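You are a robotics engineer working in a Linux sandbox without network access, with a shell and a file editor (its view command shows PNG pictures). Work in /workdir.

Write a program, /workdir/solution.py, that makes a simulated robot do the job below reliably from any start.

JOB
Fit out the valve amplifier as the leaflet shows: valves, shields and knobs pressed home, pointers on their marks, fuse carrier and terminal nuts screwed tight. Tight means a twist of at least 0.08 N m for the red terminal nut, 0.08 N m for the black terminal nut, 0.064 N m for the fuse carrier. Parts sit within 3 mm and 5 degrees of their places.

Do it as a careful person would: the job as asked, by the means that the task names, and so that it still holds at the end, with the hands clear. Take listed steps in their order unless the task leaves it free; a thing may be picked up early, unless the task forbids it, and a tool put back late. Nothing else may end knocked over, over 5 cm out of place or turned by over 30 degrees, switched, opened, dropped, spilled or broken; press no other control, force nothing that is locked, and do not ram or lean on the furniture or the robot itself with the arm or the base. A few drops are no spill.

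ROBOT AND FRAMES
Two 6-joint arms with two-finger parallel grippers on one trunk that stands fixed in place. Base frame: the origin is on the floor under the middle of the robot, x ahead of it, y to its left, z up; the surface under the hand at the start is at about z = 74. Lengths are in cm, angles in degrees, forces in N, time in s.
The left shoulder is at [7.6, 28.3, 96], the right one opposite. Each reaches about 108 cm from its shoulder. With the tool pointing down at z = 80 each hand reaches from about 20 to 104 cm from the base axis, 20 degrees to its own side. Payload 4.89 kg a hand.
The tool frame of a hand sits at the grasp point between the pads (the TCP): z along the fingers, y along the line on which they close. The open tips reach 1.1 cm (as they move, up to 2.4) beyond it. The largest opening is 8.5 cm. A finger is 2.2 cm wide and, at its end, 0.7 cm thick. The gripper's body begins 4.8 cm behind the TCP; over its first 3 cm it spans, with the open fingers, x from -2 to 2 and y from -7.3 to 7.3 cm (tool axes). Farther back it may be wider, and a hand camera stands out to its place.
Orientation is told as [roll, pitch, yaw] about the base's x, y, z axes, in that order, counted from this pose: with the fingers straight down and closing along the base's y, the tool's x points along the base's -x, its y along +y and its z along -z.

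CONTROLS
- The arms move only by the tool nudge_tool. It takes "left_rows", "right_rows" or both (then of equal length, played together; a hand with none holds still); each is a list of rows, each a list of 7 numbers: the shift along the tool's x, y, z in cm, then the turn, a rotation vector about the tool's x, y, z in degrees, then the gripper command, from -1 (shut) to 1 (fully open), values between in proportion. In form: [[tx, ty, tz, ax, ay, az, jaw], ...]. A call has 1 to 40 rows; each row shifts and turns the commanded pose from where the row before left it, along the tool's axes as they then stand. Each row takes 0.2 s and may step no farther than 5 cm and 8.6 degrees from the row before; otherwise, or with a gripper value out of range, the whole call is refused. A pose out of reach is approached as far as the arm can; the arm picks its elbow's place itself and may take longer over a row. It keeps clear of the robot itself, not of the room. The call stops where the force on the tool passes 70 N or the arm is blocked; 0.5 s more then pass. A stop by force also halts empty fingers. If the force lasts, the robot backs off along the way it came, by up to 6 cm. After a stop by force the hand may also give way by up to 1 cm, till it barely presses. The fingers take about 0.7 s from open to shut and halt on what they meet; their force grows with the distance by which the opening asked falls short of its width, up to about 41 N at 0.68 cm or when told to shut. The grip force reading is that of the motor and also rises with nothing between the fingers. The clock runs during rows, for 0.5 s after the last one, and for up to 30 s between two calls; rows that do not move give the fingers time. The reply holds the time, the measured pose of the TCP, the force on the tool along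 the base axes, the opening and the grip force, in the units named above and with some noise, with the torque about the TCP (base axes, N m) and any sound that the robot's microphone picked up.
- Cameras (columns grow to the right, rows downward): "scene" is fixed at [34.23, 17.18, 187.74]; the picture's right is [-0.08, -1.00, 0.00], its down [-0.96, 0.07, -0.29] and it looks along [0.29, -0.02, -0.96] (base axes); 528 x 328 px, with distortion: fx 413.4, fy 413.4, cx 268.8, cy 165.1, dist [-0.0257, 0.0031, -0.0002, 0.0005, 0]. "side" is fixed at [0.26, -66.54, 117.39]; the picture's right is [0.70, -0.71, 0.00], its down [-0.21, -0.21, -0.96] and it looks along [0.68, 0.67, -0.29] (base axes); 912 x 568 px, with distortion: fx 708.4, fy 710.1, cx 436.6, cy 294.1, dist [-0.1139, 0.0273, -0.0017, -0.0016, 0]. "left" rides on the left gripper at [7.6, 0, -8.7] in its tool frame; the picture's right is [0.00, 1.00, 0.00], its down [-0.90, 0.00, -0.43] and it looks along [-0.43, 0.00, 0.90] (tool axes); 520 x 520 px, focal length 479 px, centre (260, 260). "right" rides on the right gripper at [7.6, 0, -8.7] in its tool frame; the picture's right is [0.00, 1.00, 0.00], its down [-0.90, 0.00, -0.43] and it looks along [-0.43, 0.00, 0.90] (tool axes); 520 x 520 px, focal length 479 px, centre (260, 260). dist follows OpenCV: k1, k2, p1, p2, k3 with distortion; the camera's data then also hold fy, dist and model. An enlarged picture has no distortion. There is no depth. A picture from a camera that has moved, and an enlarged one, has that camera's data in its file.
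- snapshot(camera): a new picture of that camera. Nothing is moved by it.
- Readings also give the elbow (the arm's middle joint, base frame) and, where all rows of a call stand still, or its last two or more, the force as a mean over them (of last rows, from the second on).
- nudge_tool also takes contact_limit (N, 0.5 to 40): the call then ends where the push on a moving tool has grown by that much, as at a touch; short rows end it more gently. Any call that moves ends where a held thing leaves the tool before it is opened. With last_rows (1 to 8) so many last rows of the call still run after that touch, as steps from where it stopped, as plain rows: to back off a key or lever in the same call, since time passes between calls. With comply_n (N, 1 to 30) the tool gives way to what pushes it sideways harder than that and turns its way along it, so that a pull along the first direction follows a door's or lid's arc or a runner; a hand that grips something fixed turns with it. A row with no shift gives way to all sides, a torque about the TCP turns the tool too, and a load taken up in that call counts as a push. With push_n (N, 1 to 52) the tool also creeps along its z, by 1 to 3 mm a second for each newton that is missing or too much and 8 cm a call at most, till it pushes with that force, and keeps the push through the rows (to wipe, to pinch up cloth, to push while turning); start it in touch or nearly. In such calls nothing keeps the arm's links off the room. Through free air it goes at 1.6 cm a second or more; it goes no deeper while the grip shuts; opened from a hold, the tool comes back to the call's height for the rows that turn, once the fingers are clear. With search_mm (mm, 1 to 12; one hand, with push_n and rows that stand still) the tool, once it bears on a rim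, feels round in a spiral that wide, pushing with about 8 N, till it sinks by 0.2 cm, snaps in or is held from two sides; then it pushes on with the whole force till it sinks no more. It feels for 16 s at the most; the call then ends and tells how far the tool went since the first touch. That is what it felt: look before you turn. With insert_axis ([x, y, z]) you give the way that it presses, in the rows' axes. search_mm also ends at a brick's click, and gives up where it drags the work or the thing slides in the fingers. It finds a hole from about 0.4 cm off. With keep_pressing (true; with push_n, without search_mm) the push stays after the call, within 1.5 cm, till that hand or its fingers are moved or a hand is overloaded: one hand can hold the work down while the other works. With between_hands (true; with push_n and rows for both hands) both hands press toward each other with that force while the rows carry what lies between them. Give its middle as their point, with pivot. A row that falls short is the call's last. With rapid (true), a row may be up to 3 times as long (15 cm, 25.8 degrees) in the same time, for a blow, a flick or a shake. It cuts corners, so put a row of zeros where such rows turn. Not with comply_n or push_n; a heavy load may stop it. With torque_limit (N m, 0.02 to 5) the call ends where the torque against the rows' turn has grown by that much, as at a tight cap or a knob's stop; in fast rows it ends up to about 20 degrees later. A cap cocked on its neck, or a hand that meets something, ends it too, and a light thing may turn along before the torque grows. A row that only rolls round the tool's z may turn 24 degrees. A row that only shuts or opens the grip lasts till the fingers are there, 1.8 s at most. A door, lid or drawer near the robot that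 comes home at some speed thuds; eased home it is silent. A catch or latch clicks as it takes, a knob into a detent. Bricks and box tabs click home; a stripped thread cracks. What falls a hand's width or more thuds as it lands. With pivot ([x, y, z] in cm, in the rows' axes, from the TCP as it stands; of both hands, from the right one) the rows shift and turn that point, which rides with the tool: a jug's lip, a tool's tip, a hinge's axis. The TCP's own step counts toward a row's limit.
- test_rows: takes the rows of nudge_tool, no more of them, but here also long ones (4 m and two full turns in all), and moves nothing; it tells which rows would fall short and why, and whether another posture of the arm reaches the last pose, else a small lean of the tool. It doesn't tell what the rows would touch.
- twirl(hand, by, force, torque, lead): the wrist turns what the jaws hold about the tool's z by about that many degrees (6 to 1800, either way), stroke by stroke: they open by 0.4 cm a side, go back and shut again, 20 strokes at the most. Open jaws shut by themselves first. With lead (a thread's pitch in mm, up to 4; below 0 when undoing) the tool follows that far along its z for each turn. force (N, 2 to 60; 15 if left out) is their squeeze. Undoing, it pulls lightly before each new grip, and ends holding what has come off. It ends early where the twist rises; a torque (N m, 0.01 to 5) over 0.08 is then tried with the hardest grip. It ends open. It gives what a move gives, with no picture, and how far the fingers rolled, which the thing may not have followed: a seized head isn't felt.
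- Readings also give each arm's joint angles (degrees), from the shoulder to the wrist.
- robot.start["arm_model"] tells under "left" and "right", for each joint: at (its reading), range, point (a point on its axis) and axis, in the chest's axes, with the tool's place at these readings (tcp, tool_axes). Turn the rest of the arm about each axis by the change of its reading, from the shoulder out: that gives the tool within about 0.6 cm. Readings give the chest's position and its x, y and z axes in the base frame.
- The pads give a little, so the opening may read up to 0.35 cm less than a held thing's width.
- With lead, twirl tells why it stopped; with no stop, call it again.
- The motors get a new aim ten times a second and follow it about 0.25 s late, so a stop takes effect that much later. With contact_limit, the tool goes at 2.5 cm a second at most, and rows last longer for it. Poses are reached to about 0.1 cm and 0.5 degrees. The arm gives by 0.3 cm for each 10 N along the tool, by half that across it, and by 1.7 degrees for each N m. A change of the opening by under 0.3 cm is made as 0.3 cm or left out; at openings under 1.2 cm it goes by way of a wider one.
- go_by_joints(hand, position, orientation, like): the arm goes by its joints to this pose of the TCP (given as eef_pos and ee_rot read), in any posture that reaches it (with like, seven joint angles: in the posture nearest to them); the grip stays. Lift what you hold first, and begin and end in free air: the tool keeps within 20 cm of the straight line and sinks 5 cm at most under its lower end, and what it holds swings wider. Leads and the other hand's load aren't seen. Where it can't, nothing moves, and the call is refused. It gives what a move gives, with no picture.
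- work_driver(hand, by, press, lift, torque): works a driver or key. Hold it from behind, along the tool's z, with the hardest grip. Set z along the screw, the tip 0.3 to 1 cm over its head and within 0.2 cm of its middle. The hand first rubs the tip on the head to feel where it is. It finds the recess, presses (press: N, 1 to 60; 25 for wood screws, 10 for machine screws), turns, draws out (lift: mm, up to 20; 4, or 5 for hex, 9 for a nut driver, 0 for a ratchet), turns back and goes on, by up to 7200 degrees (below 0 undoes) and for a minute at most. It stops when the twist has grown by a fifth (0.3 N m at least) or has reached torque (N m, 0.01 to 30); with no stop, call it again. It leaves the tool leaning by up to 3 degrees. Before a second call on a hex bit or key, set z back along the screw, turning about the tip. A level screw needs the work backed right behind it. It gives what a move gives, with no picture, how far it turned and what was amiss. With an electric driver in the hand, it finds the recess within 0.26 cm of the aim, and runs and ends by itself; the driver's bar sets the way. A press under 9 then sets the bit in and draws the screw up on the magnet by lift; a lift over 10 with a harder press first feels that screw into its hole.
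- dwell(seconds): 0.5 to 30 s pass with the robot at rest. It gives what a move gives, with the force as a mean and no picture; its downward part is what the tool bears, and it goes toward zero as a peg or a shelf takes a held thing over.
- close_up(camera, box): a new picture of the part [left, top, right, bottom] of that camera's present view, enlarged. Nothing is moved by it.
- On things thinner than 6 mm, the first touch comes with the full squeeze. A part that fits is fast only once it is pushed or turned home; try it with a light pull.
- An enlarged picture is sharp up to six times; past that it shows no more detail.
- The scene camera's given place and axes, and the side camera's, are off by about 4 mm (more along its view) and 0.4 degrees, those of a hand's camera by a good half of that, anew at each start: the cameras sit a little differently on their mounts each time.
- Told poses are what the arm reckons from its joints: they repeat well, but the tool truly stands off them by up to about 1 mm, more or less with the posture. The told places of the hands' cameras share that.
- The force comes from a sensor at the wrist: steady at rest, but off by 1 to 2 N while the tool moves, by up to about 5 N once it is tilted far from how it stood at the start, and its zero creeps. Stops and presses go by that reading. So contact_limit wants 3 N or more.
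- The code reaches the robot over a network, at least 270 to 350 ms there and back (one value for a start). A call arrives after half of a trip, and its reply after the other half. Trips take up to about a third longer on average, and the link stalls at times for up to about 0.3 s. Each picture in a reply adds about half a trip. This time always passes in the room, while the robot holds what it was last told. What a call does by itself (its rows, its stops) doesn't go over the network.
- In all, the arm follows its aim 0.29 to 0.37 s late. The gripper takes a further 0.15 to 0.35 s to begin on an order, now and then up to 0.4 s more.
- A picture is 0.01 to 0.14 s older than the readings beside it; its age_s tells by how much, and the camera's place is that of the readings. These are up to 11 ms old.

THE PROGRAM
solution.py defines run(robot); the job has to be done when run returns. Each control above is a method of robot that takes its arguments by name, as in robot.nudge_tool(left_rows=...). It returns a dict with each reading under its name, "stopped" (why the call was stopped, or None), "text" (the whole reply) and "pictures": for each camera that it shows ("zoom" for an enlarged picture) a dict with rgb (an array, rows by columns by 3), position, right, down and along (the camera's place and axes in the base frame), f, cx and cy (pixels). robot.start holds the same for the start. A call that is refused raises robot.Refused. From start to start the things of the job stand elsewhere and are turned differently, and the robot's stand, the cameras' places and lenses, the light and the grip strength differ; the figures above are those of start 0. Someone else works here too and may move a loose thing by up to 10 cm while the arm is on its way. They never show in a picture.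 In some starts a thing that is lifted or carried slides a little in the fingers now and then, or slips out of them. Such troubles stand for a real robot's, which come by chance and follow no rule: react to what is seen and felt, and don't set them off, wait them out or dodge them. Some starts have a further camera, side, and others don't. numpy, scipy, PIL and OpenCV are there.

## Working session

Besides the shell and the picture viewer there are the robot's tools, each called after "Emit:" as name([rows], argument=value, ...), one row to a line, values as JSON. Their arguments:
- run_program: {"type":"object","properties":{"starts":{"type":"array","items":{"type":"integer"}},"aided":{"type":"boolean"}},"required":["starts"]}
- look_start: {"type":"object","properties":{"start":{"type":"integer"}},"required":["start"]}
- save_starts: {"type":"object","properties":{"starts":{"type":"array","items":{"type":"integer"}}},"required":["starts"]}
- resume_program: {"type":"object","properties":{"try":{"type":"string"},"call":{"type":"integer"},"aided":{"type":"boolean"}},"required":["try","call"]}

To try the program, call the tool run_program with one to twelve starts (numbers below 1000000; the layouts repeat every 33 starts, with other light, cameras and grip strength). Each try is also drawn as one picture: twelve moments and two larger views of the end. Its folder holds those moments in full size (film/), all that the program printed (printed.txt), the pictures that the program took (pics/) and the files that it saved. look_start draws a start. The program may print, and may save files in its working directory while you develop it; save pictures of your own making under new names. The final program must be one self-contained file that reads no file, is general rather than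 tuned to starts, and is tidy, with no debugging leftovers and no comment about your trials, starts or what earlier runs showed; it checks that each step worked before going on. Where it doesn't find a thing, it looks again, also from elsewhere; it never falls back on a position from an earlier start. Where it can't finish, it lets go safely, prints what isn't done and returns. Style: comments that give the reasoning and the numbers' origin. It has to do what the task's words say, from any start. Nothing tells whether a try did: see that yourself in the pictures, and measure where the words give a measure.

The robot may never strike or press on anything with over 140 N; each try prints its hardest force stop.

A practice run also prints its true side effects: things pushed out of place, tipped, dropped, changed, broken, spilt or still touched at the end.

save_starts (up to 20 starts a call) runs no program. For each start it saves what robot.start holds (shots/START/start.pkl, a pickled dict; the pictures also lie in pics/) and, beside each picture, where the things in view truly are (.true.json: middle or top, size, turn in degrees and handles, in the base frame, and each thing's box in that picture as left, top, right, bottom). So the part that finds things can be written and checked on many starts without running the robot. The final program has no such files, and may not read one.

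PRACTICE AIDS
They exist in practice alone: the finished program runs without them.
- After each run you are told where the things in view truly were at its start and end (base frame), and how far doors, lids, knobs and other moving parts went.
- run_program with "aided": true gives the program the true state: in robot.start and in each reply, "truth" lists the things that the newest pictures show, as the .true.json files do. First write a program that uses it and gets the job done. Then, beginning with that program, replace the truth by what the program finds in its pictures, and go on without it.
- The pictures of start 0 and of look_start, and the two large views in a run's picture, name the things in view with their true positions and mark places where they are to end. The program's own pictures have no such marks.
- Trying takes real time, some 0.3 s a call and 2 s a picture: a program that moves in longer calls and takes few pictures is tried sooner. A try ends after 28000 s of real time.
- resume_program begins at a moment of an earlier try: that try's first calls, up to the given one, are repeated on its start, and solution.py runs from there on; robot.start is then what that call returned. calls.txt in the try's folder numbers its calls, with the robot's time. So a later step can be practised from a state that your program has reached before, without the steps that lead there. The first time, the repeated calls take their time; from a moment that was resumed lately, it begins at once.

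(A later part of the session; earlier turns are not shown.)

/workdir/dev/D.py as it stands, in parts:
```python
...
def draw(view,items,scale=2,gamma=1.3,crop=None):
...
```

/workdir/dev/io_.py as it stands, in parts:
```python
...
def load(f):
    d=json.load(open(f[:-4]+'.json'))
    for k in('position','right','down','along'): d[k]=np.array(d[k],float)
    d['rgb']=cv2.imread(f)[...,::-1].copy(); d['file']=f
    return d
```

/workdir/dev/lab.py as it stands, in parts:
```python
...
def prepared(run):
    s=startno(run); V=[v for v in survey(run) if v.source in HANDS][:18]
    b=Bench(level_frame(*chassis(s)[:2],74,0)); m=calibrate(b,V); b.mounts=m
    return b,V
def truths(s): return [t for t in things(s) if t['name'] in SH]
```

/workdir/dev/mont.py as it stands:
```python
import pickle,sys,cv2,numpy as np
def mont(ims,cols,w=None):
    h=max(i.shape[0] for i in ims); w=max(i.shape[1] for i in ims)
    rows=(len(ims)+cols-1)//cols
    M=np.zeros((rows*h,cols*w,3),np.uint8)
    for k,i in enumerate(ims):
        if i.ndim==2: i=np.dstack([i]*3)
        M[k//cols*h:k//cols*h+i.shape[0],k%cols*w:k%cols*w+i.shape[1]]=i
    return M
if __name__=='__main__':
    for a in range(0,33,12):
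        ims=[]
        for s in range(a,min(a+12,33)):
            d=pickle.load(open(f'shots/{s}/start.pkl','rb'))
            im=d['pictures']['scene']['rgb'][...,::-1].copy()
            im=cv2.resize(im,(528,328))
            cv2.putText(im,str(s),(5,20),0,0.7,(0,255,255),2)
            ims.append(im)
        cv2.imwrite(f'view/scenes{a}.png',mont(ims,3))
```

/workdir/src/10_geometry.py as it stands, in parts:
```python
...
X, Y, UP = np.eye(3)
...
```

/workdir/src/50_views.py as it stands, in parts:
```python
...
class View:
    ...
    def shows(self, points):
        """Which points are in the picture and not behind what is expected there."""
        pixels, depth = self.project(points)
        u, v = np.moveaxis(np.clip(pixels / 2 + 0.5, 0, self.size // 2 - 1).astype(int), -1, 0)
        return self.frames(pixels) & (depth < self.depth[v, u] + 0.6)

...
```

```bash
cd /workdir && cat src/60_finding.py src/70_arms.py
```

```text
# ----------------------------------------------------------------------------
# Finding the bench
# ----------------------------------------------------------------------------

def find_board(views):
    """The bench frame to about a centimetre, from the green mat's outline: the
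    mat is green but for the chassis and racks, and the table round it is not.
    Gives the frame and a score from 0 to 1."""
    xy = grid(np.arange(-25, 18, 2.1), np.arange(-46, 47, 2.7))
    marks = np.column_stack([xy, ground_height(xy)])
    green = within(xy, GREEN_MAT) & (marks[:, 2] == MAT)
    weights = np.where(green, 1 / green.sum(), -1 / (~green).sum())
    greenness = []
    for view in views:
        r, g, b = np.moveaxis(view.colour, -1, 0)
        greenness.append(np.clip((np.minimum(g - r, g - b) + 0.03) / 0.12, 0, 1))

    def score(guesses):
        x, y, yaw = guesses.T
        points = place(level_frame(x, y, TABLE_HEIGHT, yaw), marks)
        seen = []
        for view, image in zip(views, greenness):
            pixels = view.project(points)[0]
            seen.append(sample(image, pixels) * view.frames(pixels))
        return np.max(seen, 0) @ weights

    guesses = grid(np.arange(50, 106, 5), np.arange(-40, 41, 5), np.arange(-36, 37, 12))
    guesses = guesses[np.argsort(-score(guesses))[:6]]
    guesses, scores = climb(score, guesses, (2.5, 2.5, 5), rounds=9)
    x, y, yaw = guesses[scores.argmax()]
    return level_frame(x, y, TABLE_HEIGHT, yaw), scores.max()


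def find_sockets(bench, views):
    """Corrects the bench frame to a few millimetres by the sockets' dark holes in
    their white rings. Gives the mean contrast between the two."""
    sockets = POWERS + PREAMPS
    circle = heading(middles(8) * 360)
    marks = np.array([[a.x, a.y, DECK + a.shape.length] + share * a.shape.radius * circle
                      for share in (0.25, 0.78) for a in sockets]).reshape(-1, 3)
    for view in views:
        view.expect(bench.furniture())
    shown = [view.shows(place(bench.frame, marks)).reshape(2, -1).all(0) for view in views]

    def score(guesses):
        x, y, yaw = guesses.T
        points = place(level_frame(x, y, TABLE_HEIGHT, yaw), marks)
        total = 0
        for view, seen in zip(views, shown):
            hole, ring = np.split(sample(view.colour[..., 1], view.project(points)[0]), 2, -1)
            total = total + np.clip(ring - hole, -0.5, 0.7) @ seen
        return total / max(np.sum(shown), 40)

    steps = np.arange(-2.8, 2.9, 0.4)
    guesses = [*bench.frame.p[:2], bearing(bench.frame.R[:, 0])] + grid(steps, steps, (-2, 0, 2))
    guesses, scores = climb(score, guesses[np.argsort(-score(guesses))[:2]], (0.3, 0.3, 1))
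    x, y, yaw = guesses[scores.argmax()]
    bench.frame = level_frame(x, y, TABLE_HEIGHT, yaw)
    return scores.max()


def straight_edge(start, end, spacing):
    """Points along a line, and their tangents."""
    start, end = np.array(start, float), np.array(end, float)
    shares = middles(max(3, round(length(end - start) / spacing)))[:, None]
    return start + shares * (end - start), np.tile(unit(end - start), (len(shares), 1))


def board_lines():
    """The outlines of the mat and of the racks' tops, in the bench frame."""
    lines = []
    for (x0, x1), (y0, y1), (_, z) in [GREEN_MAT, *RACKS]:
        corners = [(x0, y0, z), (x1, y0, z), (x1, y1, z), (x0, y1, z)]
        lines += [straight_edge(corners[k - 1], corners[k], 1.5) for k in range(4)]
    return map(np.concatenate, zip(*lines))


def bench_edges(bench, view, seats, reach, with_board=False):
    outlines = [seat.shape.edges(bench.foot_of(seat), bench.frame.R[:, 2], view.camera.p)
                for seat in seats]
    if with_board:
        points, tangents = board_lines()
        outlines.append((place(bench.frame, points), tangents @ bench.frame.R.T, points[:, 2] > 0))
    points, tangents, seen = map(np.concatenate, zip(*outlines))
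    edges = find_edges(view, points, tangents, reach)
    return edges._replace(strengths=edges.strengths * (seen & view.shows(points)))


def calibrate(bench, views):
    """Fits the bench frame and the mounts of the hands' cameras together to the
    bench's edges. Seen from several sides they can't stand in for each other.
    Gives the mounts."""
    # The leeways are the data sheet's: the bench, each mount, each posture's own error.
    leeway = [2, 2, 0.3, 1e-4, 1e-4, 0.05] + 2 * ([0.2] * 3 + [0.004] * 3) + [0.05] * 3 * len(views)
    drift = np.zeros(len(leeway))
    for view in views:
        view.expect(bench.furniture())
    for reach in (0.45, 0.35, 0.25, 0.15, 0.1, 0.1):
        mounts = {hand: moved(IDENTITY, drift[6 * k + 6:6 * k + 12], np.zeros(3))
                  for k, hand in enumerate(HANDS)}
        found, jacobian = [], []
        for k, view in enumerate(views):
            own, mount = slice(18 + 3 * k, 21 + 3 * k), 6 + 6 * HANDS.index(view.source)
            view.camera = shifted(compose(view.told, mounts[view.source]), drift[own])
            found.append(bench_edges(bench, view, SEATS, reach, with_board=True))
            block = np.zeros((len(found[-1].points), len(leeway)))
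            block[:, :6] = slopes(found[-1], bench.frame.p)
            block[:, mount:mount + 6] = -slopes(found[-1], view.camera.p) @ np.kron(np.eye(2), view.camera.R)
            block[:, own] = -found[-1].normals
            jacobian.append(block)
        step = robust_step(np.vstack(jacobian), found, 0.5 * reach, drift, leeway)
        bench.frame = moved(bench.frame, step[:6], bench.frame.p)
        drift += step
    return mounts
# ----------------------------------------------------------------------------
# Moving the arms
# ----------------------------------------------------------------------------

# Per row: a little under the 5 cm and 8.6 degrees that nudge_tool allows.
FREE_STEP, CARRY_STEP, NEAR_STEP, TURN_STEP = 4.7, 3.5, 2.0, 8.2
MAX_ROWS = 40
# Room kept on the way. The arm cuts corners and lags, by up to a centimetre.
TRAVEL_ROOM = 1.6

# Directions from which a camera may look at a place: up to 66 degrees off the vertical.
LOOKOUTS = np.array([UP] + [
    np.cos(np.radians(lean)) * UP + np.sin(np.radians(lean)) * heading(a)
    for lean in (11, 22, 33, 44, 55, 66) for a in middles(min(lean // 2 + 1, 20)) * 360])


def line(start, end):
    """The straight path between two poses, as a function of 0..1."""
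    about = turn_between(start.R, end.R)
    return lambda t: Pose(start.p + t[:, None] * (end.p - start.p), start.R @ turn(t[:, None] * about))


def joint_path(hand, poses):
    """The path through these poses that is straight in the joints, so that it
    stays within reach and within the joints' ranges."""
    joints = posture(hand, stack(poses)).joints
    way = np.append(0, np.cumsum(length(np.diff(joints, axis=0) * [1, 1, 1, 0.4, 0.4, 0.2]) + 1e-6))
    return lambda t: tool_pose(hand, np.stack([np.interp(t * way[-1], way, q) for q in joints.T], -1))


def paced(path, step):
    """Poses along a path, a row apart, with a gentle start and end."""
    t = np.linspace(0, 1, 301)
    poses = path(t)
    effort = np.maximum(length(np.diff(poses.p, axis=0)) / step,
                        length(turn_between(poses.R[:-1], poses.R[1:])) / TURN_STEP)
    effort = np.append(0, np.cumsum(effort + 1e-9))
    for count in itertools.count(1):
        pace = np.minimum(1, 0.4 * np.minimum(np.arange(count) + 1, count - np.arange(count)))
        if pace.sum() >= effort[-1]:
            return path(np.interp(np.cumsum(pace) * effort[-1] / pace.sum(), effort, t))


class Link:
    """The robot's controls and its newest readings."""

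    def __init__(self, robot):
        self.robot, self.reading = robot, robot.start

    def call(self, control, **arguments):
        try:
            reply = getattr(self.robot, control)(**arguments)
        except self.robot.Refused as refusal:
            raise Trouble(f"{control} was refused: {refusal}") from None
        if "left_eef_pos" in reply:
            self.reading = reply
        return reply


class Arm:
    def __init__(self, hand, link, bench):
        self.hand, self.link, self.bench = hand, link, bench
        self.other = None
        self.asked_opening = FULL_OPENING
        self.held = None
        self.mount = IDENTITY  # how the camera sits against its told place

    def read(self, name):
        return np.array(self.link.reading[f"{self.hand}_{name}"], float)

    @property
    def pose(self):
        return Pose(self.read("eef_pos"), tool_axes(*self.read("ee_rot")))

    @property
    def opening(self):
        return float(np.clip(self.read("grip_width"), 0, FULL_OPENING))

    def solids(self):
        return arm_solids(self.hand, self.pose, self.opening)

    def obstacles(self, but=()):
        return self.bench.obstacles(but) + self.other.solids()

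    def room(self, poses, obstacles, opening=None, load=None):
        """For each pose, the least gap between the obstacles and the arm, the
        hand and what it carries (spheres in the tool frame); -1 if out of reach."""
        centres, radii = hand_spheres(self.opening if opening is None else opening)
        if load is not None:
            centres, radii = np.vstack([centres, load[0]]), np.append(radii, load[1])
        arm_centres, arm_radii = arm_spheres(self.hand, poses)
        gap = clearance(obstacles, np.concatenate([place(poses, centres), arm_centres], -2),
                        np.append(radii, arm_radii))
        return np.where(posture(self.hand, poses).slack > -3, gap, -1)

    def rows(self, poses):
        """Rows from the present pose through these."""
        here = self.pose
        p, R = np.vstack([here.p, poses.p]), np.concatenate([here.R[None], poses.R])
        shifts = (np.diff(p, axis=0)[:, None] @ R[:-1])[:, 0]
        return [self.row(*step) for step in zip(shifts, turn_between(R[:-1], R[1:]))]

    def row(self, shift=(0, 0, 0), about=(0, 0, 0)):
        jaw = np.clip(2 * self.asked_opening / FULL_OPENING - 1, -1, 1)
        return [float(a) for a in (*shift, *about, jaw)]

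    def nudge(self, rows, **options):
        for first in range(0, len(rows), MAX_ROWS):
            reply = self.link.call("nudge_tool", **{self.hand + "_rows": rows[first:first + MAX_ROWS]},
                                   **options)
            if reply["stopped"]:
                break
        return reply

    def follow(self, path, step):
        """Runs along a path through free air, and checks that it got there."""
        poses = paced(path, step)
        reply = self.nudge(self.rows(poses) + [self.row()])
        if reply["stopped"]:
            raise Trouble(f"the {self.hand} arm was stopped on its way: {reply['stopped']}")
        if length(self.pose.p - poses.p[-1]) > 1.5:
            raise Trouble(f"the {self.hand} arm fell short of where it was sent")

    def move(self, goal, step=NEAR_STEP):
        self.follow(line(self.pose, goal), step)

    def settle(self, goal):
        """Takes out what is left of a move's error, to a third of a millimetre."""
        for _ in range(3):
            if length(self.pose.p - goal.p) < 0.03 and length(turn_between(self.pose.R, goal.R)) < 0.3:
                return
            self.nudge(self.rows(paced(line(self.pose, goal), NEAR_STEP)) + [self.row()])

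    def grip(self, opening):
        self.asked_opening = opening
        return self.nudge([self.row()])

    def raised(self, pose, height):
        """The pose lifted to this height, and drawn towards the shoulder as far
        as it must be to stay within reach."""
        inward = unit((SHOULDER * [1, SIDE[self.hand], 1] - pose.p) * [1, 1, 0])
        p = pose.p + max(height - pose.p[2], 0) * UP + np.arange(0, 30, 2)[:, None] * inward
        reached = posture(self.hand, Pose(p, np.broadcast_to(pose.R, (len(p), 3, 3)))).slack > -1
        return Pose(p[reached.argmax()], pose.R) if reached.any() else pose

    def route(self, goal):
        """The lowest free path to the goal, or None. A low path is short, and
        what may slip from the fingers on it does not fall far."""
        start, obstacles = self.pose, self.obstacles()
        load = self.held and self.held.spheres()
        ends = self.room(stack([start, goal]), obstacles, load=load) - 0.15
        halfway = pick_out(joint_path(self.hand, [start, goal])(np.array([0.5])), 0)
        for height, inward in ((0, 0), (8, 0), (13, 0), (18, 0), (23, 0), (18, 15), (29, 0),
                               (29, 15), (36, 0), (36, 25), (45, 10)):
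            height += TABLE_HEIGHT
            stops = [start, self.raised(start, height), self.raised(goal, height), goal]
            if inward:
                stops.insert(2, self.raised(shifted(halfway, -inward * X), height))
            path = joint_path(self.hand, stops)
            poses = path(np.linspace(0, 1, 70))
            # Near its ends a path can't have more room than they have.
            wanted = np.minimum.reduce([np.full(70, TRAVEL_ROOM)] + [
                room + 0.2 * length(poses.p - end.p) for room, end in zip(ends, (start, goal))])
            if (self.room(poses, obstacles, load=load) >= wanted).all():
                return path
        return None

    def travel(self, goal):
        path = self.route(goal)
        if path is None and not self.other.held:
            self.other.park()
            path = self.route(goal)
        if path is None:
            raise Trouble(f"there is no free way for the {self.hand} arm")
        self.follow(path, CARRY_STEP if self.held else FREE_STEP)

    def parking_pose(self):
        return Pose(np.array([38, SIDE[self.hand] * 50, TABLE_HEIGHT + 30]), tool_axes(0, 0, 0))

    def park(self):
        if length(self.pose.p - self.parking_pose().p) > 5:
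            path = self.route(self.parking_pose())
            if path is None:
                raise Trouble(f"the {self.hand} arm can't get out of the way")
            self.follow(path, FREE_STEP)

    def lookout(self, target, distance, cost, facing=None):
        """The best free pose from which the camera looks at the target. `cost`
        rates the camera's places; 1 is worth as much as a 120 degree move."""
        rolls = np.arange(0, 360, 30)
        eyes = np.repeat(target + distance * LOOKOUTS, len(rolls), 0)
        axes = axes_about(unit(target - eyes), X) @ turn(np.tile(rolls, len(LOOKOUTS))[:, None] * UP)
        poses = compose(Pose(eyes, axes), inverse(CAMERA))
        there = posture(self.hand, poses)
        way = np.abs(there.joints - posture(self.hand, self.pose).joints).max(-1)
        costs = np.repeat(cost(target + distance * LOOKOUTS), len(rolls)) + way / 120
        if facing is not None:
            costs += angle(axes[..., 1] * [1, 1, 0], facing) / 30
        order = [k for k in np.argsort(costs) if there.slack[k] > 2]
        obstacles = self.obstacles()
        for first in range(0, len(order), 60):
            batch = pick_out(poses, order[first:first + 60])
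            free = self.room(batch, obstacles) > TRAVEL_ROOM + 0.6
            if free.any():
                return pick_out(batch, free.argmax())
        raise Trouble(f"the {self.hand} camera can't get near enough to look")

    def picture(self, target=None, width=None):
        """A view from the hand's camera; with a target, enlarged to this width round it."""
        blockers = finger_solids(self.pose, self.opening) + self.other.solids()
        if target is None:
            picture = self.link.call("snapshot", camera=self.hand)["pictures"][self.hand]
        else:
            whole = self.link.robot.start["pictures"][self.hand]
            camera = compose(compose(self.pose, CAMERA), self.mount)
            x, y, depth = (target - camera.p) @ camera.R
            size = len(whole["rgb"])
            half = np.clip(whole["f"] * width / depth, size / 6, size) / 2
            u, v = np.clip(np.array([x, y]) * whole["f"] / depth + size / 2, half, size - half)
            frame = [int(round(a)) for a in (u - half, v - half, u + half, v + half)]
            picture = self.link.call("close_up", camera=self.hand, box=frame)["pictures"]["zoom"]
        # The camera is placed by the tool's reading, so that the two stay rigidly joined.
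        return View(picture, self.hand, blockers, compose(self.pose, CAMERA), self.mount)
```

```bash
cd /workdir && for f in S.py D.py lab.py log.py e6.py fake.py t4.py t6.py m.py ed.py build.py truth.py; do echo "### $f"; cat dev/$f; done; ls runs shots/0 shots/0/pics
```

```text
### S.py
"""from S import *  -> everything of the present sources."""
import sys,glob
sys.path.insert(0,'/workdir/dev')
for _f in sorted(glob.glob('/workdir/src/*.py')):
    exec(compile(open(_f).read(),_f,'exec'),globals())
np.set_printoptions(precision=2,suppress=True,linewidth=200)
### D.py
from S import *
import pickle, time, os
from truth import things, chassis
from mont import mont
def survey(run):
    """views of a logged run, with the told tool pose and opening"""
    log=pickle.load(open(run+'/log.pkl','rb')); files=sorted(f for f in glob.glob(run+'/pics/*.png') if '/000_' not in f)
    out=[]; rd=None; k=0
    for c,a,r,*_ in log:
        if 'left_eef_pos' in r and c not in('snapshot','close_up'): rd=r
        for name,p in r['pictures'].items():
            p=dict(p); p['rgb']=cv2.imread(files[k])[...,::-1]; h=a['camera']
            if h in HANDS:
                tool=Pose(np.array(rd[h+'_eef_pos']),tool_axes(*rd[h+'_ee_rot'])); o=min(rd[h+'_grip_width'],8.5)
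                v=View(p,h,finger_solids(tool,o),compose(tool,CAMERA)); v.tool=tool; v.opening=o; v.reply=r; v.before=rd
            else: v=View(p,h)
            v.rgb=p['rgb']; v.file=files[k]; out.append(v); k+=1
    return out
def startno(run): return int(run.split('start')[-1])
def start_scene(s):
    st=pickle.load(open(f'/workdir/shots/{s%33}/start.pkl','rb')); return View(st['pictures']['scene'],'scene')
def draw(view,items,scale=2,gamma=1.3,crop=None):
    im=cv2.resize((255*(view.rgb[...,::-1]/255.)**(1/gamma)).astype(np.uint8),None,fx=scale,fy=scale,interpolation=cv2.INTER_CUBIC)
    for pts,col in items:
        for u,v in (view.project(pts.reshape(-1,3))[0]+0.5)*scale-0.5:
            if abs(u)<1e4 and abs(v)<1e4: cv2.circle(im,(int(u*16),int(v*16)),12,col,-1,cv2.LINE_AA,4)
    if crop is not None:
        c,w=crop; (u,v),d=view.project(c); h=w/2*view.f/d*scale
        M=np.array([[200/h,0,200-(u+.5)*scale*200/h],[0,200/h,200-(v+.5)*scale*200/h]]); im=cv2.warpAffine(im,M,(400,400),flags=cv2.INTER_AREA)
    return im
### lab.py
"""Calibrated survey views + labelled part poses, cached."""
from D import *
SH={s.name:s for s in (POWER_VALVE,RECTIFIER,SMALL_VALVE,SHIELD,KNOB,RED_NUT,BLACK_NUT,FUSE_CARRIER)}
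def prepared(run):
    s=startno(run); V=[v for v in survey(run) if v.source in HANDS][:18]
    b=Bench(level_frame(*chassis(s)[:2],74,0)); m=calibrate(b,V); b.mounts=m
    return b,V
def truths(s): return [t for t in things(s) if t['name'] in SH]
### log.py
# ---- development only: log every call ----
import pickle as _pickle, time as _time
np.set_printoptions(precision=2, suppress=True, linewidth=200)
_LOG = []
_call = Link.call
def _logged(self, control, **arguments):
    t0 = _time.time()
    reply = _call(self, control, **arguments)
    slim = {k: v for k, v in reply.items() if k != "pictures"}
    slim["pictures"] = {c: {k: v for k, v in p.items() if k != "rgb"} for c, p in reply.get("pictures", {}).items()}
    _LOG.append((control, arguments, slim, _time.time() - t0, _time.process_time()))
    return reply
Link.call = _logged
def _save():
    _pickle.dump(_LOG, open("log.pkl", "wb"))
### e6.py
def slant(lean, towards):
    return np.cos(np.radians(lean)) * UP + np.sin(np.radians(lean)) * heading(towards)
SURVEY = [((-27, 13, 0), 42, (0, 0), None),
          ((-3, 5, DECK), 27, (25, 180), 0),
          ((-3, 6, DECK), 25, (15, 200), -100),
          ((-3, 8, DECK), 25, (30, 120), 90),
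          ((10, 27, 0), 40, (10, 120), None),
          ((13, 41, 0), 42, (12, 150), None),
          ((-3, 44, 0), 42, (0, 0), None),
          ((-25, 38, 0), 42, (0, 0), None),
          ((-9, 24, 0), 40, (20, 180), None)]
def run(robot):
    T0 = _time.time()
    link = Link(robot)
    frame, score = find_board([View(robot.start["pictures"]["scene"], "scene")])
    bench = Bench(frame)
    arms = [Arm(h, link, bench) for h in HANDS]
    arms[0].other, arms[1].other = arms[1], arms[0]
    try:
        for arm in arms:
            arm.other.park()
            s = SIDE[arm.hand]
            for (x, y, z), distance, (lean, towards), facing in SURVEY:
                target = bench.at(x, s * y, z); wish = frame.R @ slant(lean, s * towards)
                goal = arm.lookout(target, distance, lambda eyes: angle(eyes - target, wish) / 12,
                                   None if facing is None else heading(s * facing))
                arm.travel(goal)
                print(arm.hand, link.reading["t"], arm.pose.p - goal.p, turn_between(arm.pose.R, goal.R), posture(arm.hand, goal).joints)
                v = arm.picture()
                print("   cam off", compose(inverse(arm.pose), v.told).p - CAMERA.p, turn_between(compose(arm.pose, CAMERA).R, v.told.R))
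        arm.park()
        link.call("snapshot", camera="scene")
    except Trouble as t:
        print("TROUBLE", t)
    print("real", _time.time() - T0, "cpu", _time.process_time(), "robot", link.reading["t"])
    _save()
### fake.py
"""A kinematic stand-in for the robot (no physics, blank pictures)."""
import pickle, numpy as np
from scipy.spatial.transform import Rotation
class Fake:
    class Refused(Exception): pass
    def __init__(s,start,G):
        s.start=pickle.load(open(f'/workdir/shots/{start}/start.pkl','rb')); s.G=G
        s.r={k:v for k,v in s.start.items() if k!='pictures'}; s.r['pictures']={}
    def nudge_tool(s,**kw):
        G=s.G
        for h in G['HANDS']:
            rows=kw.get(h+'_rows')
            if not rows: continue
            p=np.array(s.r[h+'_eef_pos']); R=G['tool_axes'](*s.r[h+'_ee_rot'])
            assert len(rows)<=40
            for r in rows:
                assert np.linalg.norm(r[:3])<=5 and (np.linalg.norm(r[3:6])<=8.6 or np.linalg.norm(r[3:5])<1e-6),r
                p=p+R@r[:3]; R=R@G['turn'](np.array(r[3:6]))
            s.r=dict(s.r); s.r[h+'_eef_pos']=p; s.r[h+'_ee_rot']=Rotation.from_matrix(R@np.diag([-1,1,-1.])).as_euler('xyz',degrees=True)
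            s.r[h+'_grip_width']=(r[6]+1)*4.25; s.r['t']=round(s.r['t']+0.2*len(rows)+0.9,1)
        return s.r
    def snapshot(s,camera):
        G=s.G; pic=dict(s.start['pictures'][camera])
        if camera in G['HANDS']:
            c=G['compose'](G['Pose'](np.array(s.r[camera+'_eef_pos']),G['tool_axes'](*s.r[camera+'_ee_rot'])),G['CAMERA'])
            pic.update(position=c.p,right=c.R[:,0],down=c.R[:,1],along=c.R[:,2])
        return {'pictures':{camera:pic},'stopped':None}
### t4.py
import sys,os; sys.path.insert(0,'dev')
from fake import Fake
G={}; exec(compile(open('solution.py').read(),'solution.py','exec'),G); os.chdir('/tmp')
for s in map(int,sys.argv[1:]):
    print('start',s); G['run'](Fake(s,G))
### t6.py
from lab import *
def sup(sh,pose,V,reach):
    E=[]
    for v in V:
        P,T,k=sh.edges(pose.p,pose.R[:,2],v.camera.p); k=k&v.shows(P)
        if k.sum()>5: E.append(find_edges(v,P[k],T[k],reach))
    return E
def fit(sh,pose,V):
    d=np.zeros(6); c=pose.p+pose.R[:,2]*sh.length/2
    for reach in(.4,.3,.2,.12):
        E=sup(sh,pose,V,reach); st=robust_step(np.vstack([slopes(e,c) for e in E]),E,reach/2,d,[.1]*3+[.2]*3); d+=st; pose=moved(pose,st,c); c=c+st[:3]
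    E=sup(sh,pose,V,.1)
    return np.concatenate([e.strengths/(e.strengths+.04)*np.exp(-(e.offsets/e.pixel)**2/2) for e in E]).mean(),pose
L={}
for run in sorted(glob.glob('runs/008_*'),key=startno):
    b,V=prepared(run); s=startno(run); L[s]=[]; ims=[]
    b.leaflet=Pose(b.at(160,0,0),np.eye(3))
    for v in V: v.expect(b.furniture())
    for t in truths(s):
        sh=SH[t['name']]; c=np.array(t['centre']); W=[v for v in V if v.shows(c+UP*.5)]
        tl=np.radians(t['tilt']); hs=[0] if t['tilt']<3 else np.arange(0,360,15)
        cand=[]
        for h in hs:
            a=np.cos(tl)*UP+np.sin(tl)*heading(h); p=Pose(c-a*sh.length/2,axes_about(a)); E=sup(sh,p,W,.25)
            cand.append((np.concatenate([e.strengths/(e.strengths+.04)*np.exp(-(e.offsets/.2)**2/2) for e in E]).mean(),p))
        cand.sort(key=lambda x:-x[0]); sc,p=max((fit(sh,p,W) for _,p in cand[:3]),key=lambda x:x[0])
        L[s].append((t['name'],tuple(p),sc,len(W)))
        v=min(W,key=lambda v:length(v.project(c)[0]-[260,220])); P,T,k=sh.edges(p.p,p.R[:,2],v.camera.p)
        im=cv2.resize(draw(v,[(P[k],(0,255,255))],scale=3,crop=(c,sh.length*1.1+2)),(130,130),interpolation=cv2.INTER_AREA); cv2.putText(im,'%.2f %d'%(sc,len(W)),(2,12),0,.4,(255,255,255)); ims.append((list(SH).index(t['name']),im))
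    L[s,'im']=np.hstack([i for _,i in sorted(ims,key=lambda x:x[0])]+[np.zeros((130,130,3),np.uint8)]*(15-len(ims)))
cv2.imwrite('view/a.png',np.vstack([L.pop((s,'im')) for s in range(12)]))
pickle.dump(L,open('dev/labels.pkl','wb'))
### m.py
import sys,cv2,glob,numpy as np
sys.path.insert(0,'dev')
from mont import mont
# usage: m.py out cols size gain files...
out,cols,size,gain=sys.argv[1],int(sys.argv[2]),int(sys.argv[3]),float(sys.argv[4])
ims=[]
for f in sys.argv[5:]:
    im=cv2.imread(f)
    s=size/max(im.shape[:2]); im=cv2.resize(im,None,fx=s,fy=s,interpolation=cv2.INTER_AREA if s<1 else cv2.INTER_LINEAR)
    im=(255*(im/255.)**(1/gain)).astype(np.uint8)
    cv2.putText(im,f.split('/')[-1][:-4],(3,14),0,0.45,(0,255,255),1)
    ims.append(im)
cv2.imwrite('view/'+out+'.png',mont(ims,cols))
### ed.py
def sub(f,a,b,cnt=1):
    s=open(f).read(); assert a in s,(f,a); open(f,'w').write(s.replace(a,b,cnt))
def between(f,a,b,new):
    s=open(f).read(); i=s.index(a); j=s.index(b,i) if b else len(s); open(f,'w').write(s[:i]+new+s[j:])
### build.py
"""Concatenate src/*.py (and optional dev footers) into a file."""
import sys,glob
def source(extra=()):
    parts=[open(f).read().strip('\n') for f in sorted(glob.glob('/workdir/src/*.py'))]+[open(f).read() for f in extra]
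    return '\n\n\n'.join(parts)+'\n'
if __name__=='__main__':
    open('/workdir/solution.py','w').write(source(sys.argv[1:]))
    compile(open('/workdir/solution.py').read(),'solution.py','exec')
### truth.py
import json,glob,numpy as np
def things(s):
    seen={}
    for f in glob.glob(f'/workdir/shots/{s%33}/pics/*.true.json'):
        for t in json.load(open(f))['things']: seen[(t['name'],tuple(t['centre']))]=t
    return list(seen.values())
def chassis(s):
    v=[t['centre'] for t in things(s) if t['name']=='small valve']
    return np.array([v[0][0]+4,min(a[1] for a in v)+25,0])
runs:
003_start0
004_start0
005_start0
005_start3
006_start0
007_start0
008_start0
008_start1
008_start10
008_start11
008_start2
008_start3
008_start4
008_start5
008_start6
008_start7
008_start8
008_start9

shots/0:
pics
start.pkl

shots/0/pics:
000_left.json
000_left.png
000_left.true.json
000_right.json
000_right.png
000_right.true.json
000_scene.json
000_scene.png
000_scene.true.json
000_side.json
000_side.png
000_side.true.json
```

View /workdir/start0/pics/000_scene.png

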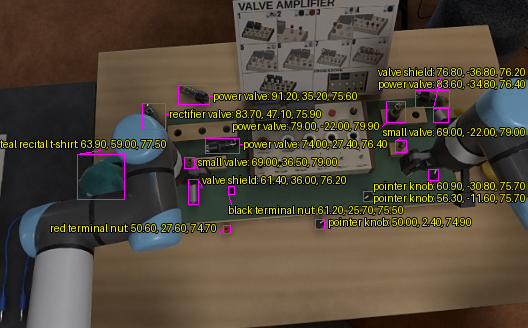

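```bash
cd /workdir && python dev/m.py a 6 300 1.3 $(ls runs/008_start4/pics/*.png | grep -v /000_ | head -18) && python - <<'E'
import json
d=json.load(open('shots/4/pics/000_scene.true.json'))
print(d.keys())
for t in d['things'][:6]: print(t)
E
```

```text
dict_keys(['time_s', 'things'])
{'name': 'rectifier valve', 'centre': [90.1, 25.7, 75.9], 'size': [4.2, 4.0, 10.9], 'yaw': -156.0, 'tilt': 87, 'foot_top_z': [73.0, 78.8], 'box': [307, 276, 341, 290]}
{'name': 'power valve', 'centre': [86.8, 39.8, 75.6], 'size': [3.3, 3.3, 9.7], 'yaw': 110.0, 'tilt': 92, 'foot_top_z': [73.8, 77.4], 'box': [353, 284, 383, 295]}
{'name': 'power valve', 'centre': [74.0, 37.2, 76.4], 'size': [3.3, 3.3, 9.7], 'yaw': -159.0, 'tilt': 92, 'foot_top_z': [74.3, 78.5], 'box': [357, 244, 388, 257]}
{'name': 'power valve', 'centre': [65.0, -48.2, 75.6], 'size': [3.3, 3.3, 9.7], 'yaw': 112.0, 'tilt': 92, 'foot_top_z': [73.7, 77.5], 'box': [152, 127, 168, 152]}
{'name': 'power valve', 'centre': [86.7, -33.7, 76.0], 'size': [3.3, 3.3, 9.7], 'yaw': -121.0, 'tilt': 85, 'foot_top_z': [73.7, 78.3], 'box': [154, 202, 182, 213]}
{'name': 'small valve', 'centre': [69.0, 31.5, 79.0], 'size': [2.1, 2.0, 5.4], 'yaw': -90.0, 'tilt': 0, 'foot_top_z': [76.3, 81.7], 'box': [358, 224, 367, 232]}
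```

```bash
cd /workdir && ls runs/004_start0/pics | grep png | tr '\n' ' '
```

```text
000_left.png 000_right.png 000_scene.png 000_side.png 002_zoom.png 004_zoom.png 007_zoom.png 009_zoom.png 012_zoom.png 014_zoom.png 017_zoom.png 019_zoom.png 023_zoom.png 025_zoom.png 029_zoom.png 031_zoom.png 034_zoom.png 036_zoom.png 038_zoom.png 041_zoom.png 046_right.png 049_right.png 051_right.png 053_right.png 054_left.png 
```

View /workdir/view/a.png

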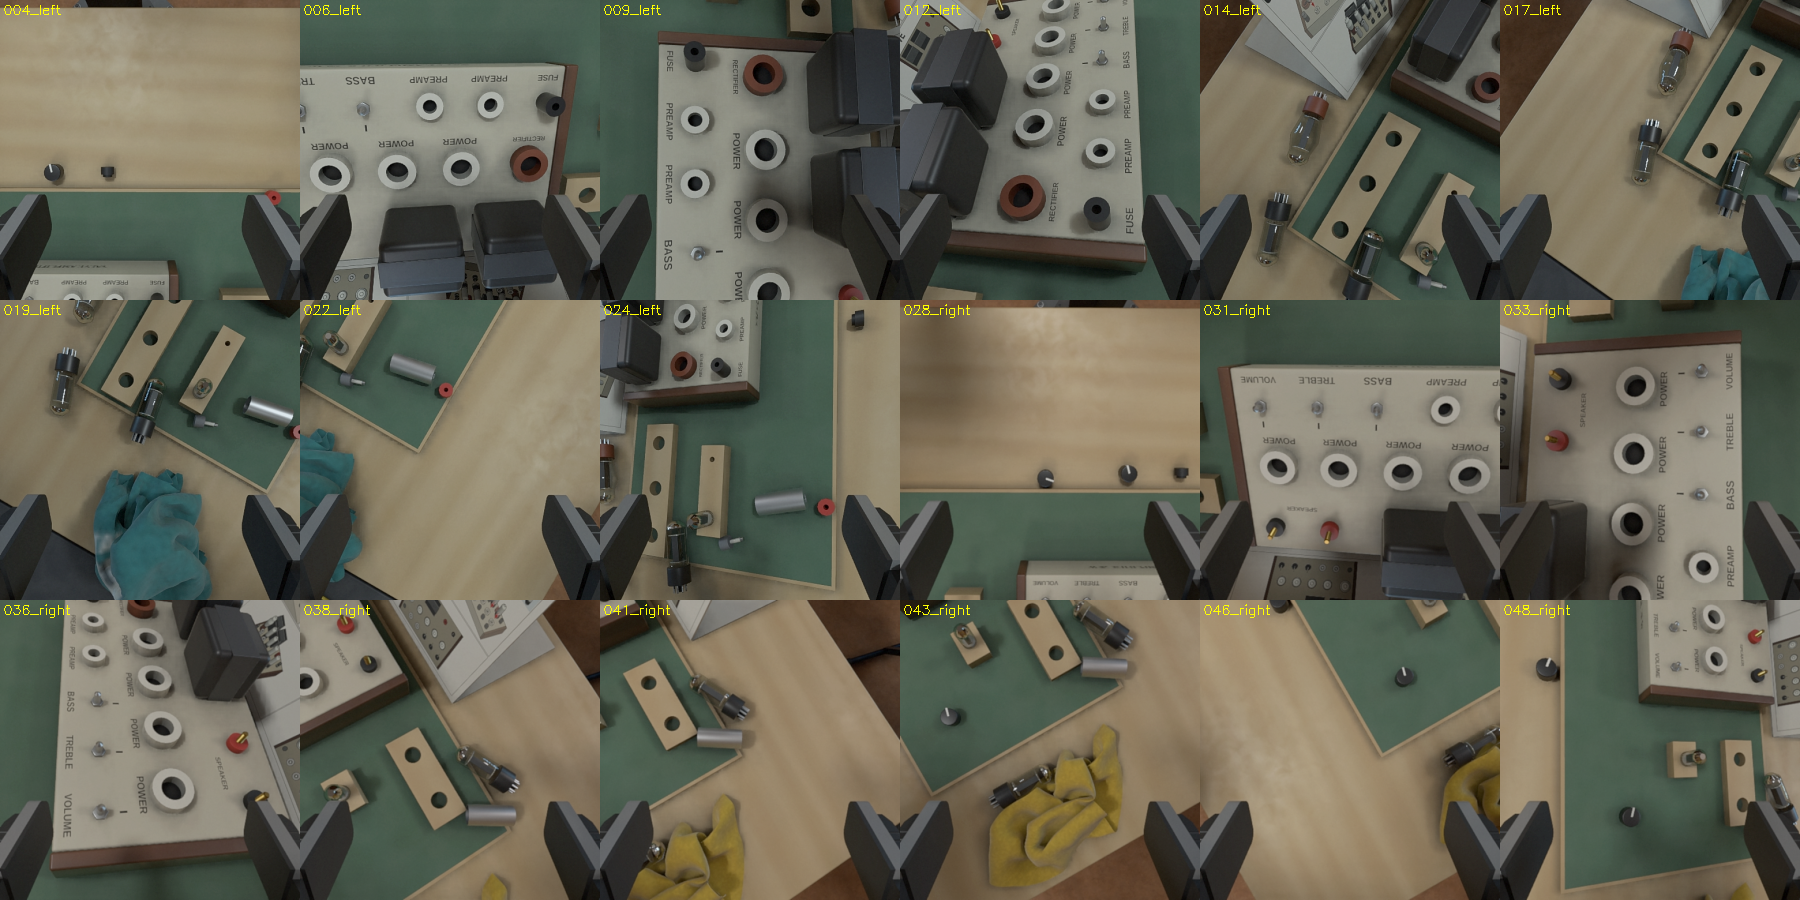

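```bash
cd /workdir && python dev/m.py b 4 440 1.4 $(ls runs/004_start0/pics/*zoom.png)
```

```text
(no output)
```

View /workdir/view/b.png

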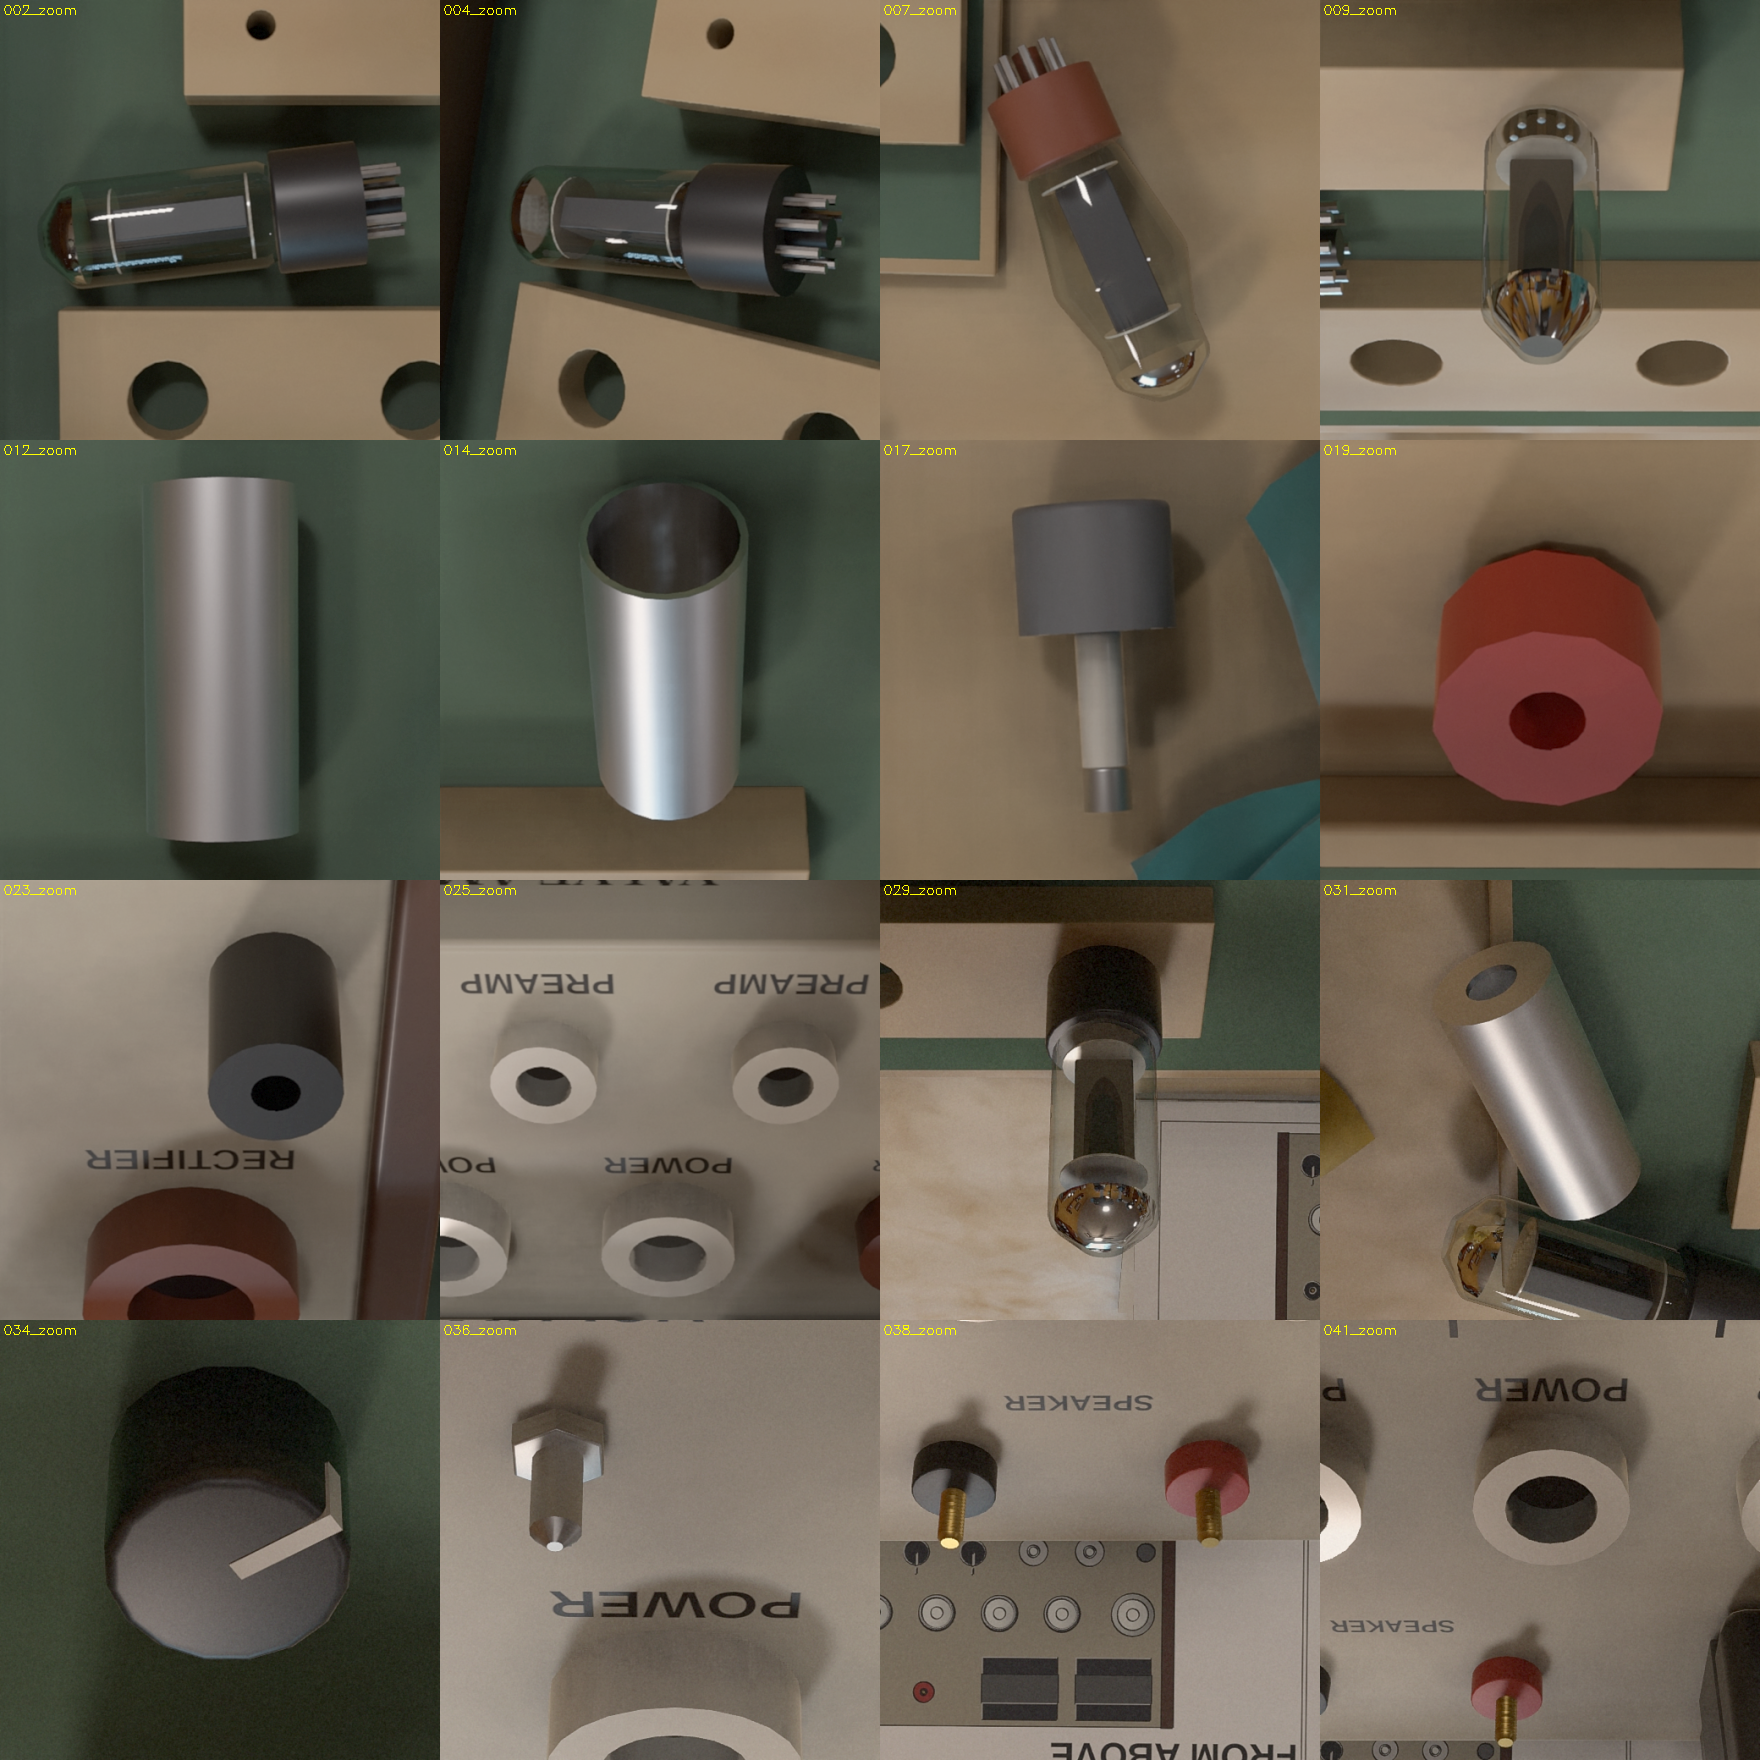

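```bash
cd /workdir && cat > dev/o7.py <<'E'
from lab import *
L=pickle.load(open('dev/labels.pkl','rb'))
ims=[]
for s,name in((4,'black terminal nut'),(1,'red terminal nut'),(5,'pointer knob')):
    b,V=prepared(f'runs/008_start{s}')
    for t in truths(s):
        if t['name']==name and t['tilt']>30:
            print(t)
            c=np.array(t['centre'])
            for v in V:
                if v.shows(c+UP*.5): ims.append(draw(v,[],scale=6,crop=(c,5)))
cv2.imwrite('view/a.png',mont([cv2.resize(i,(300,300)) for i in ims],5))
E
python dev/o7.py
```

```text
{'name': 'black terminal nut', 'centre': [50.0, 4.9, 74.9], 'size': [2.0, 2.0, 1.5], 'yaw': 91.0, 'tilt': 90, 'foot_top_z': [73.6, 76.2], 'box': [0, 29, 25, 50]}
{'name': 'red terminal nut', 'centre': [61.0, 16.9, 74.9], 'size': [2.0, 2.0, 1.5], 'yaw': -88.0, 'tilt': 90, 'foot_top_z': [73.6, 76.2], 'box': [9, 155, 41, 180]}
{'name': 'pointer knob', 'centre': [60.3, -20.7, 75.2], 'size': [2.5, 2.5, 1.8], 'yaw': 98.0, 'tilt': 86, 'foot_top_z': [73.5, 76.9]}
```

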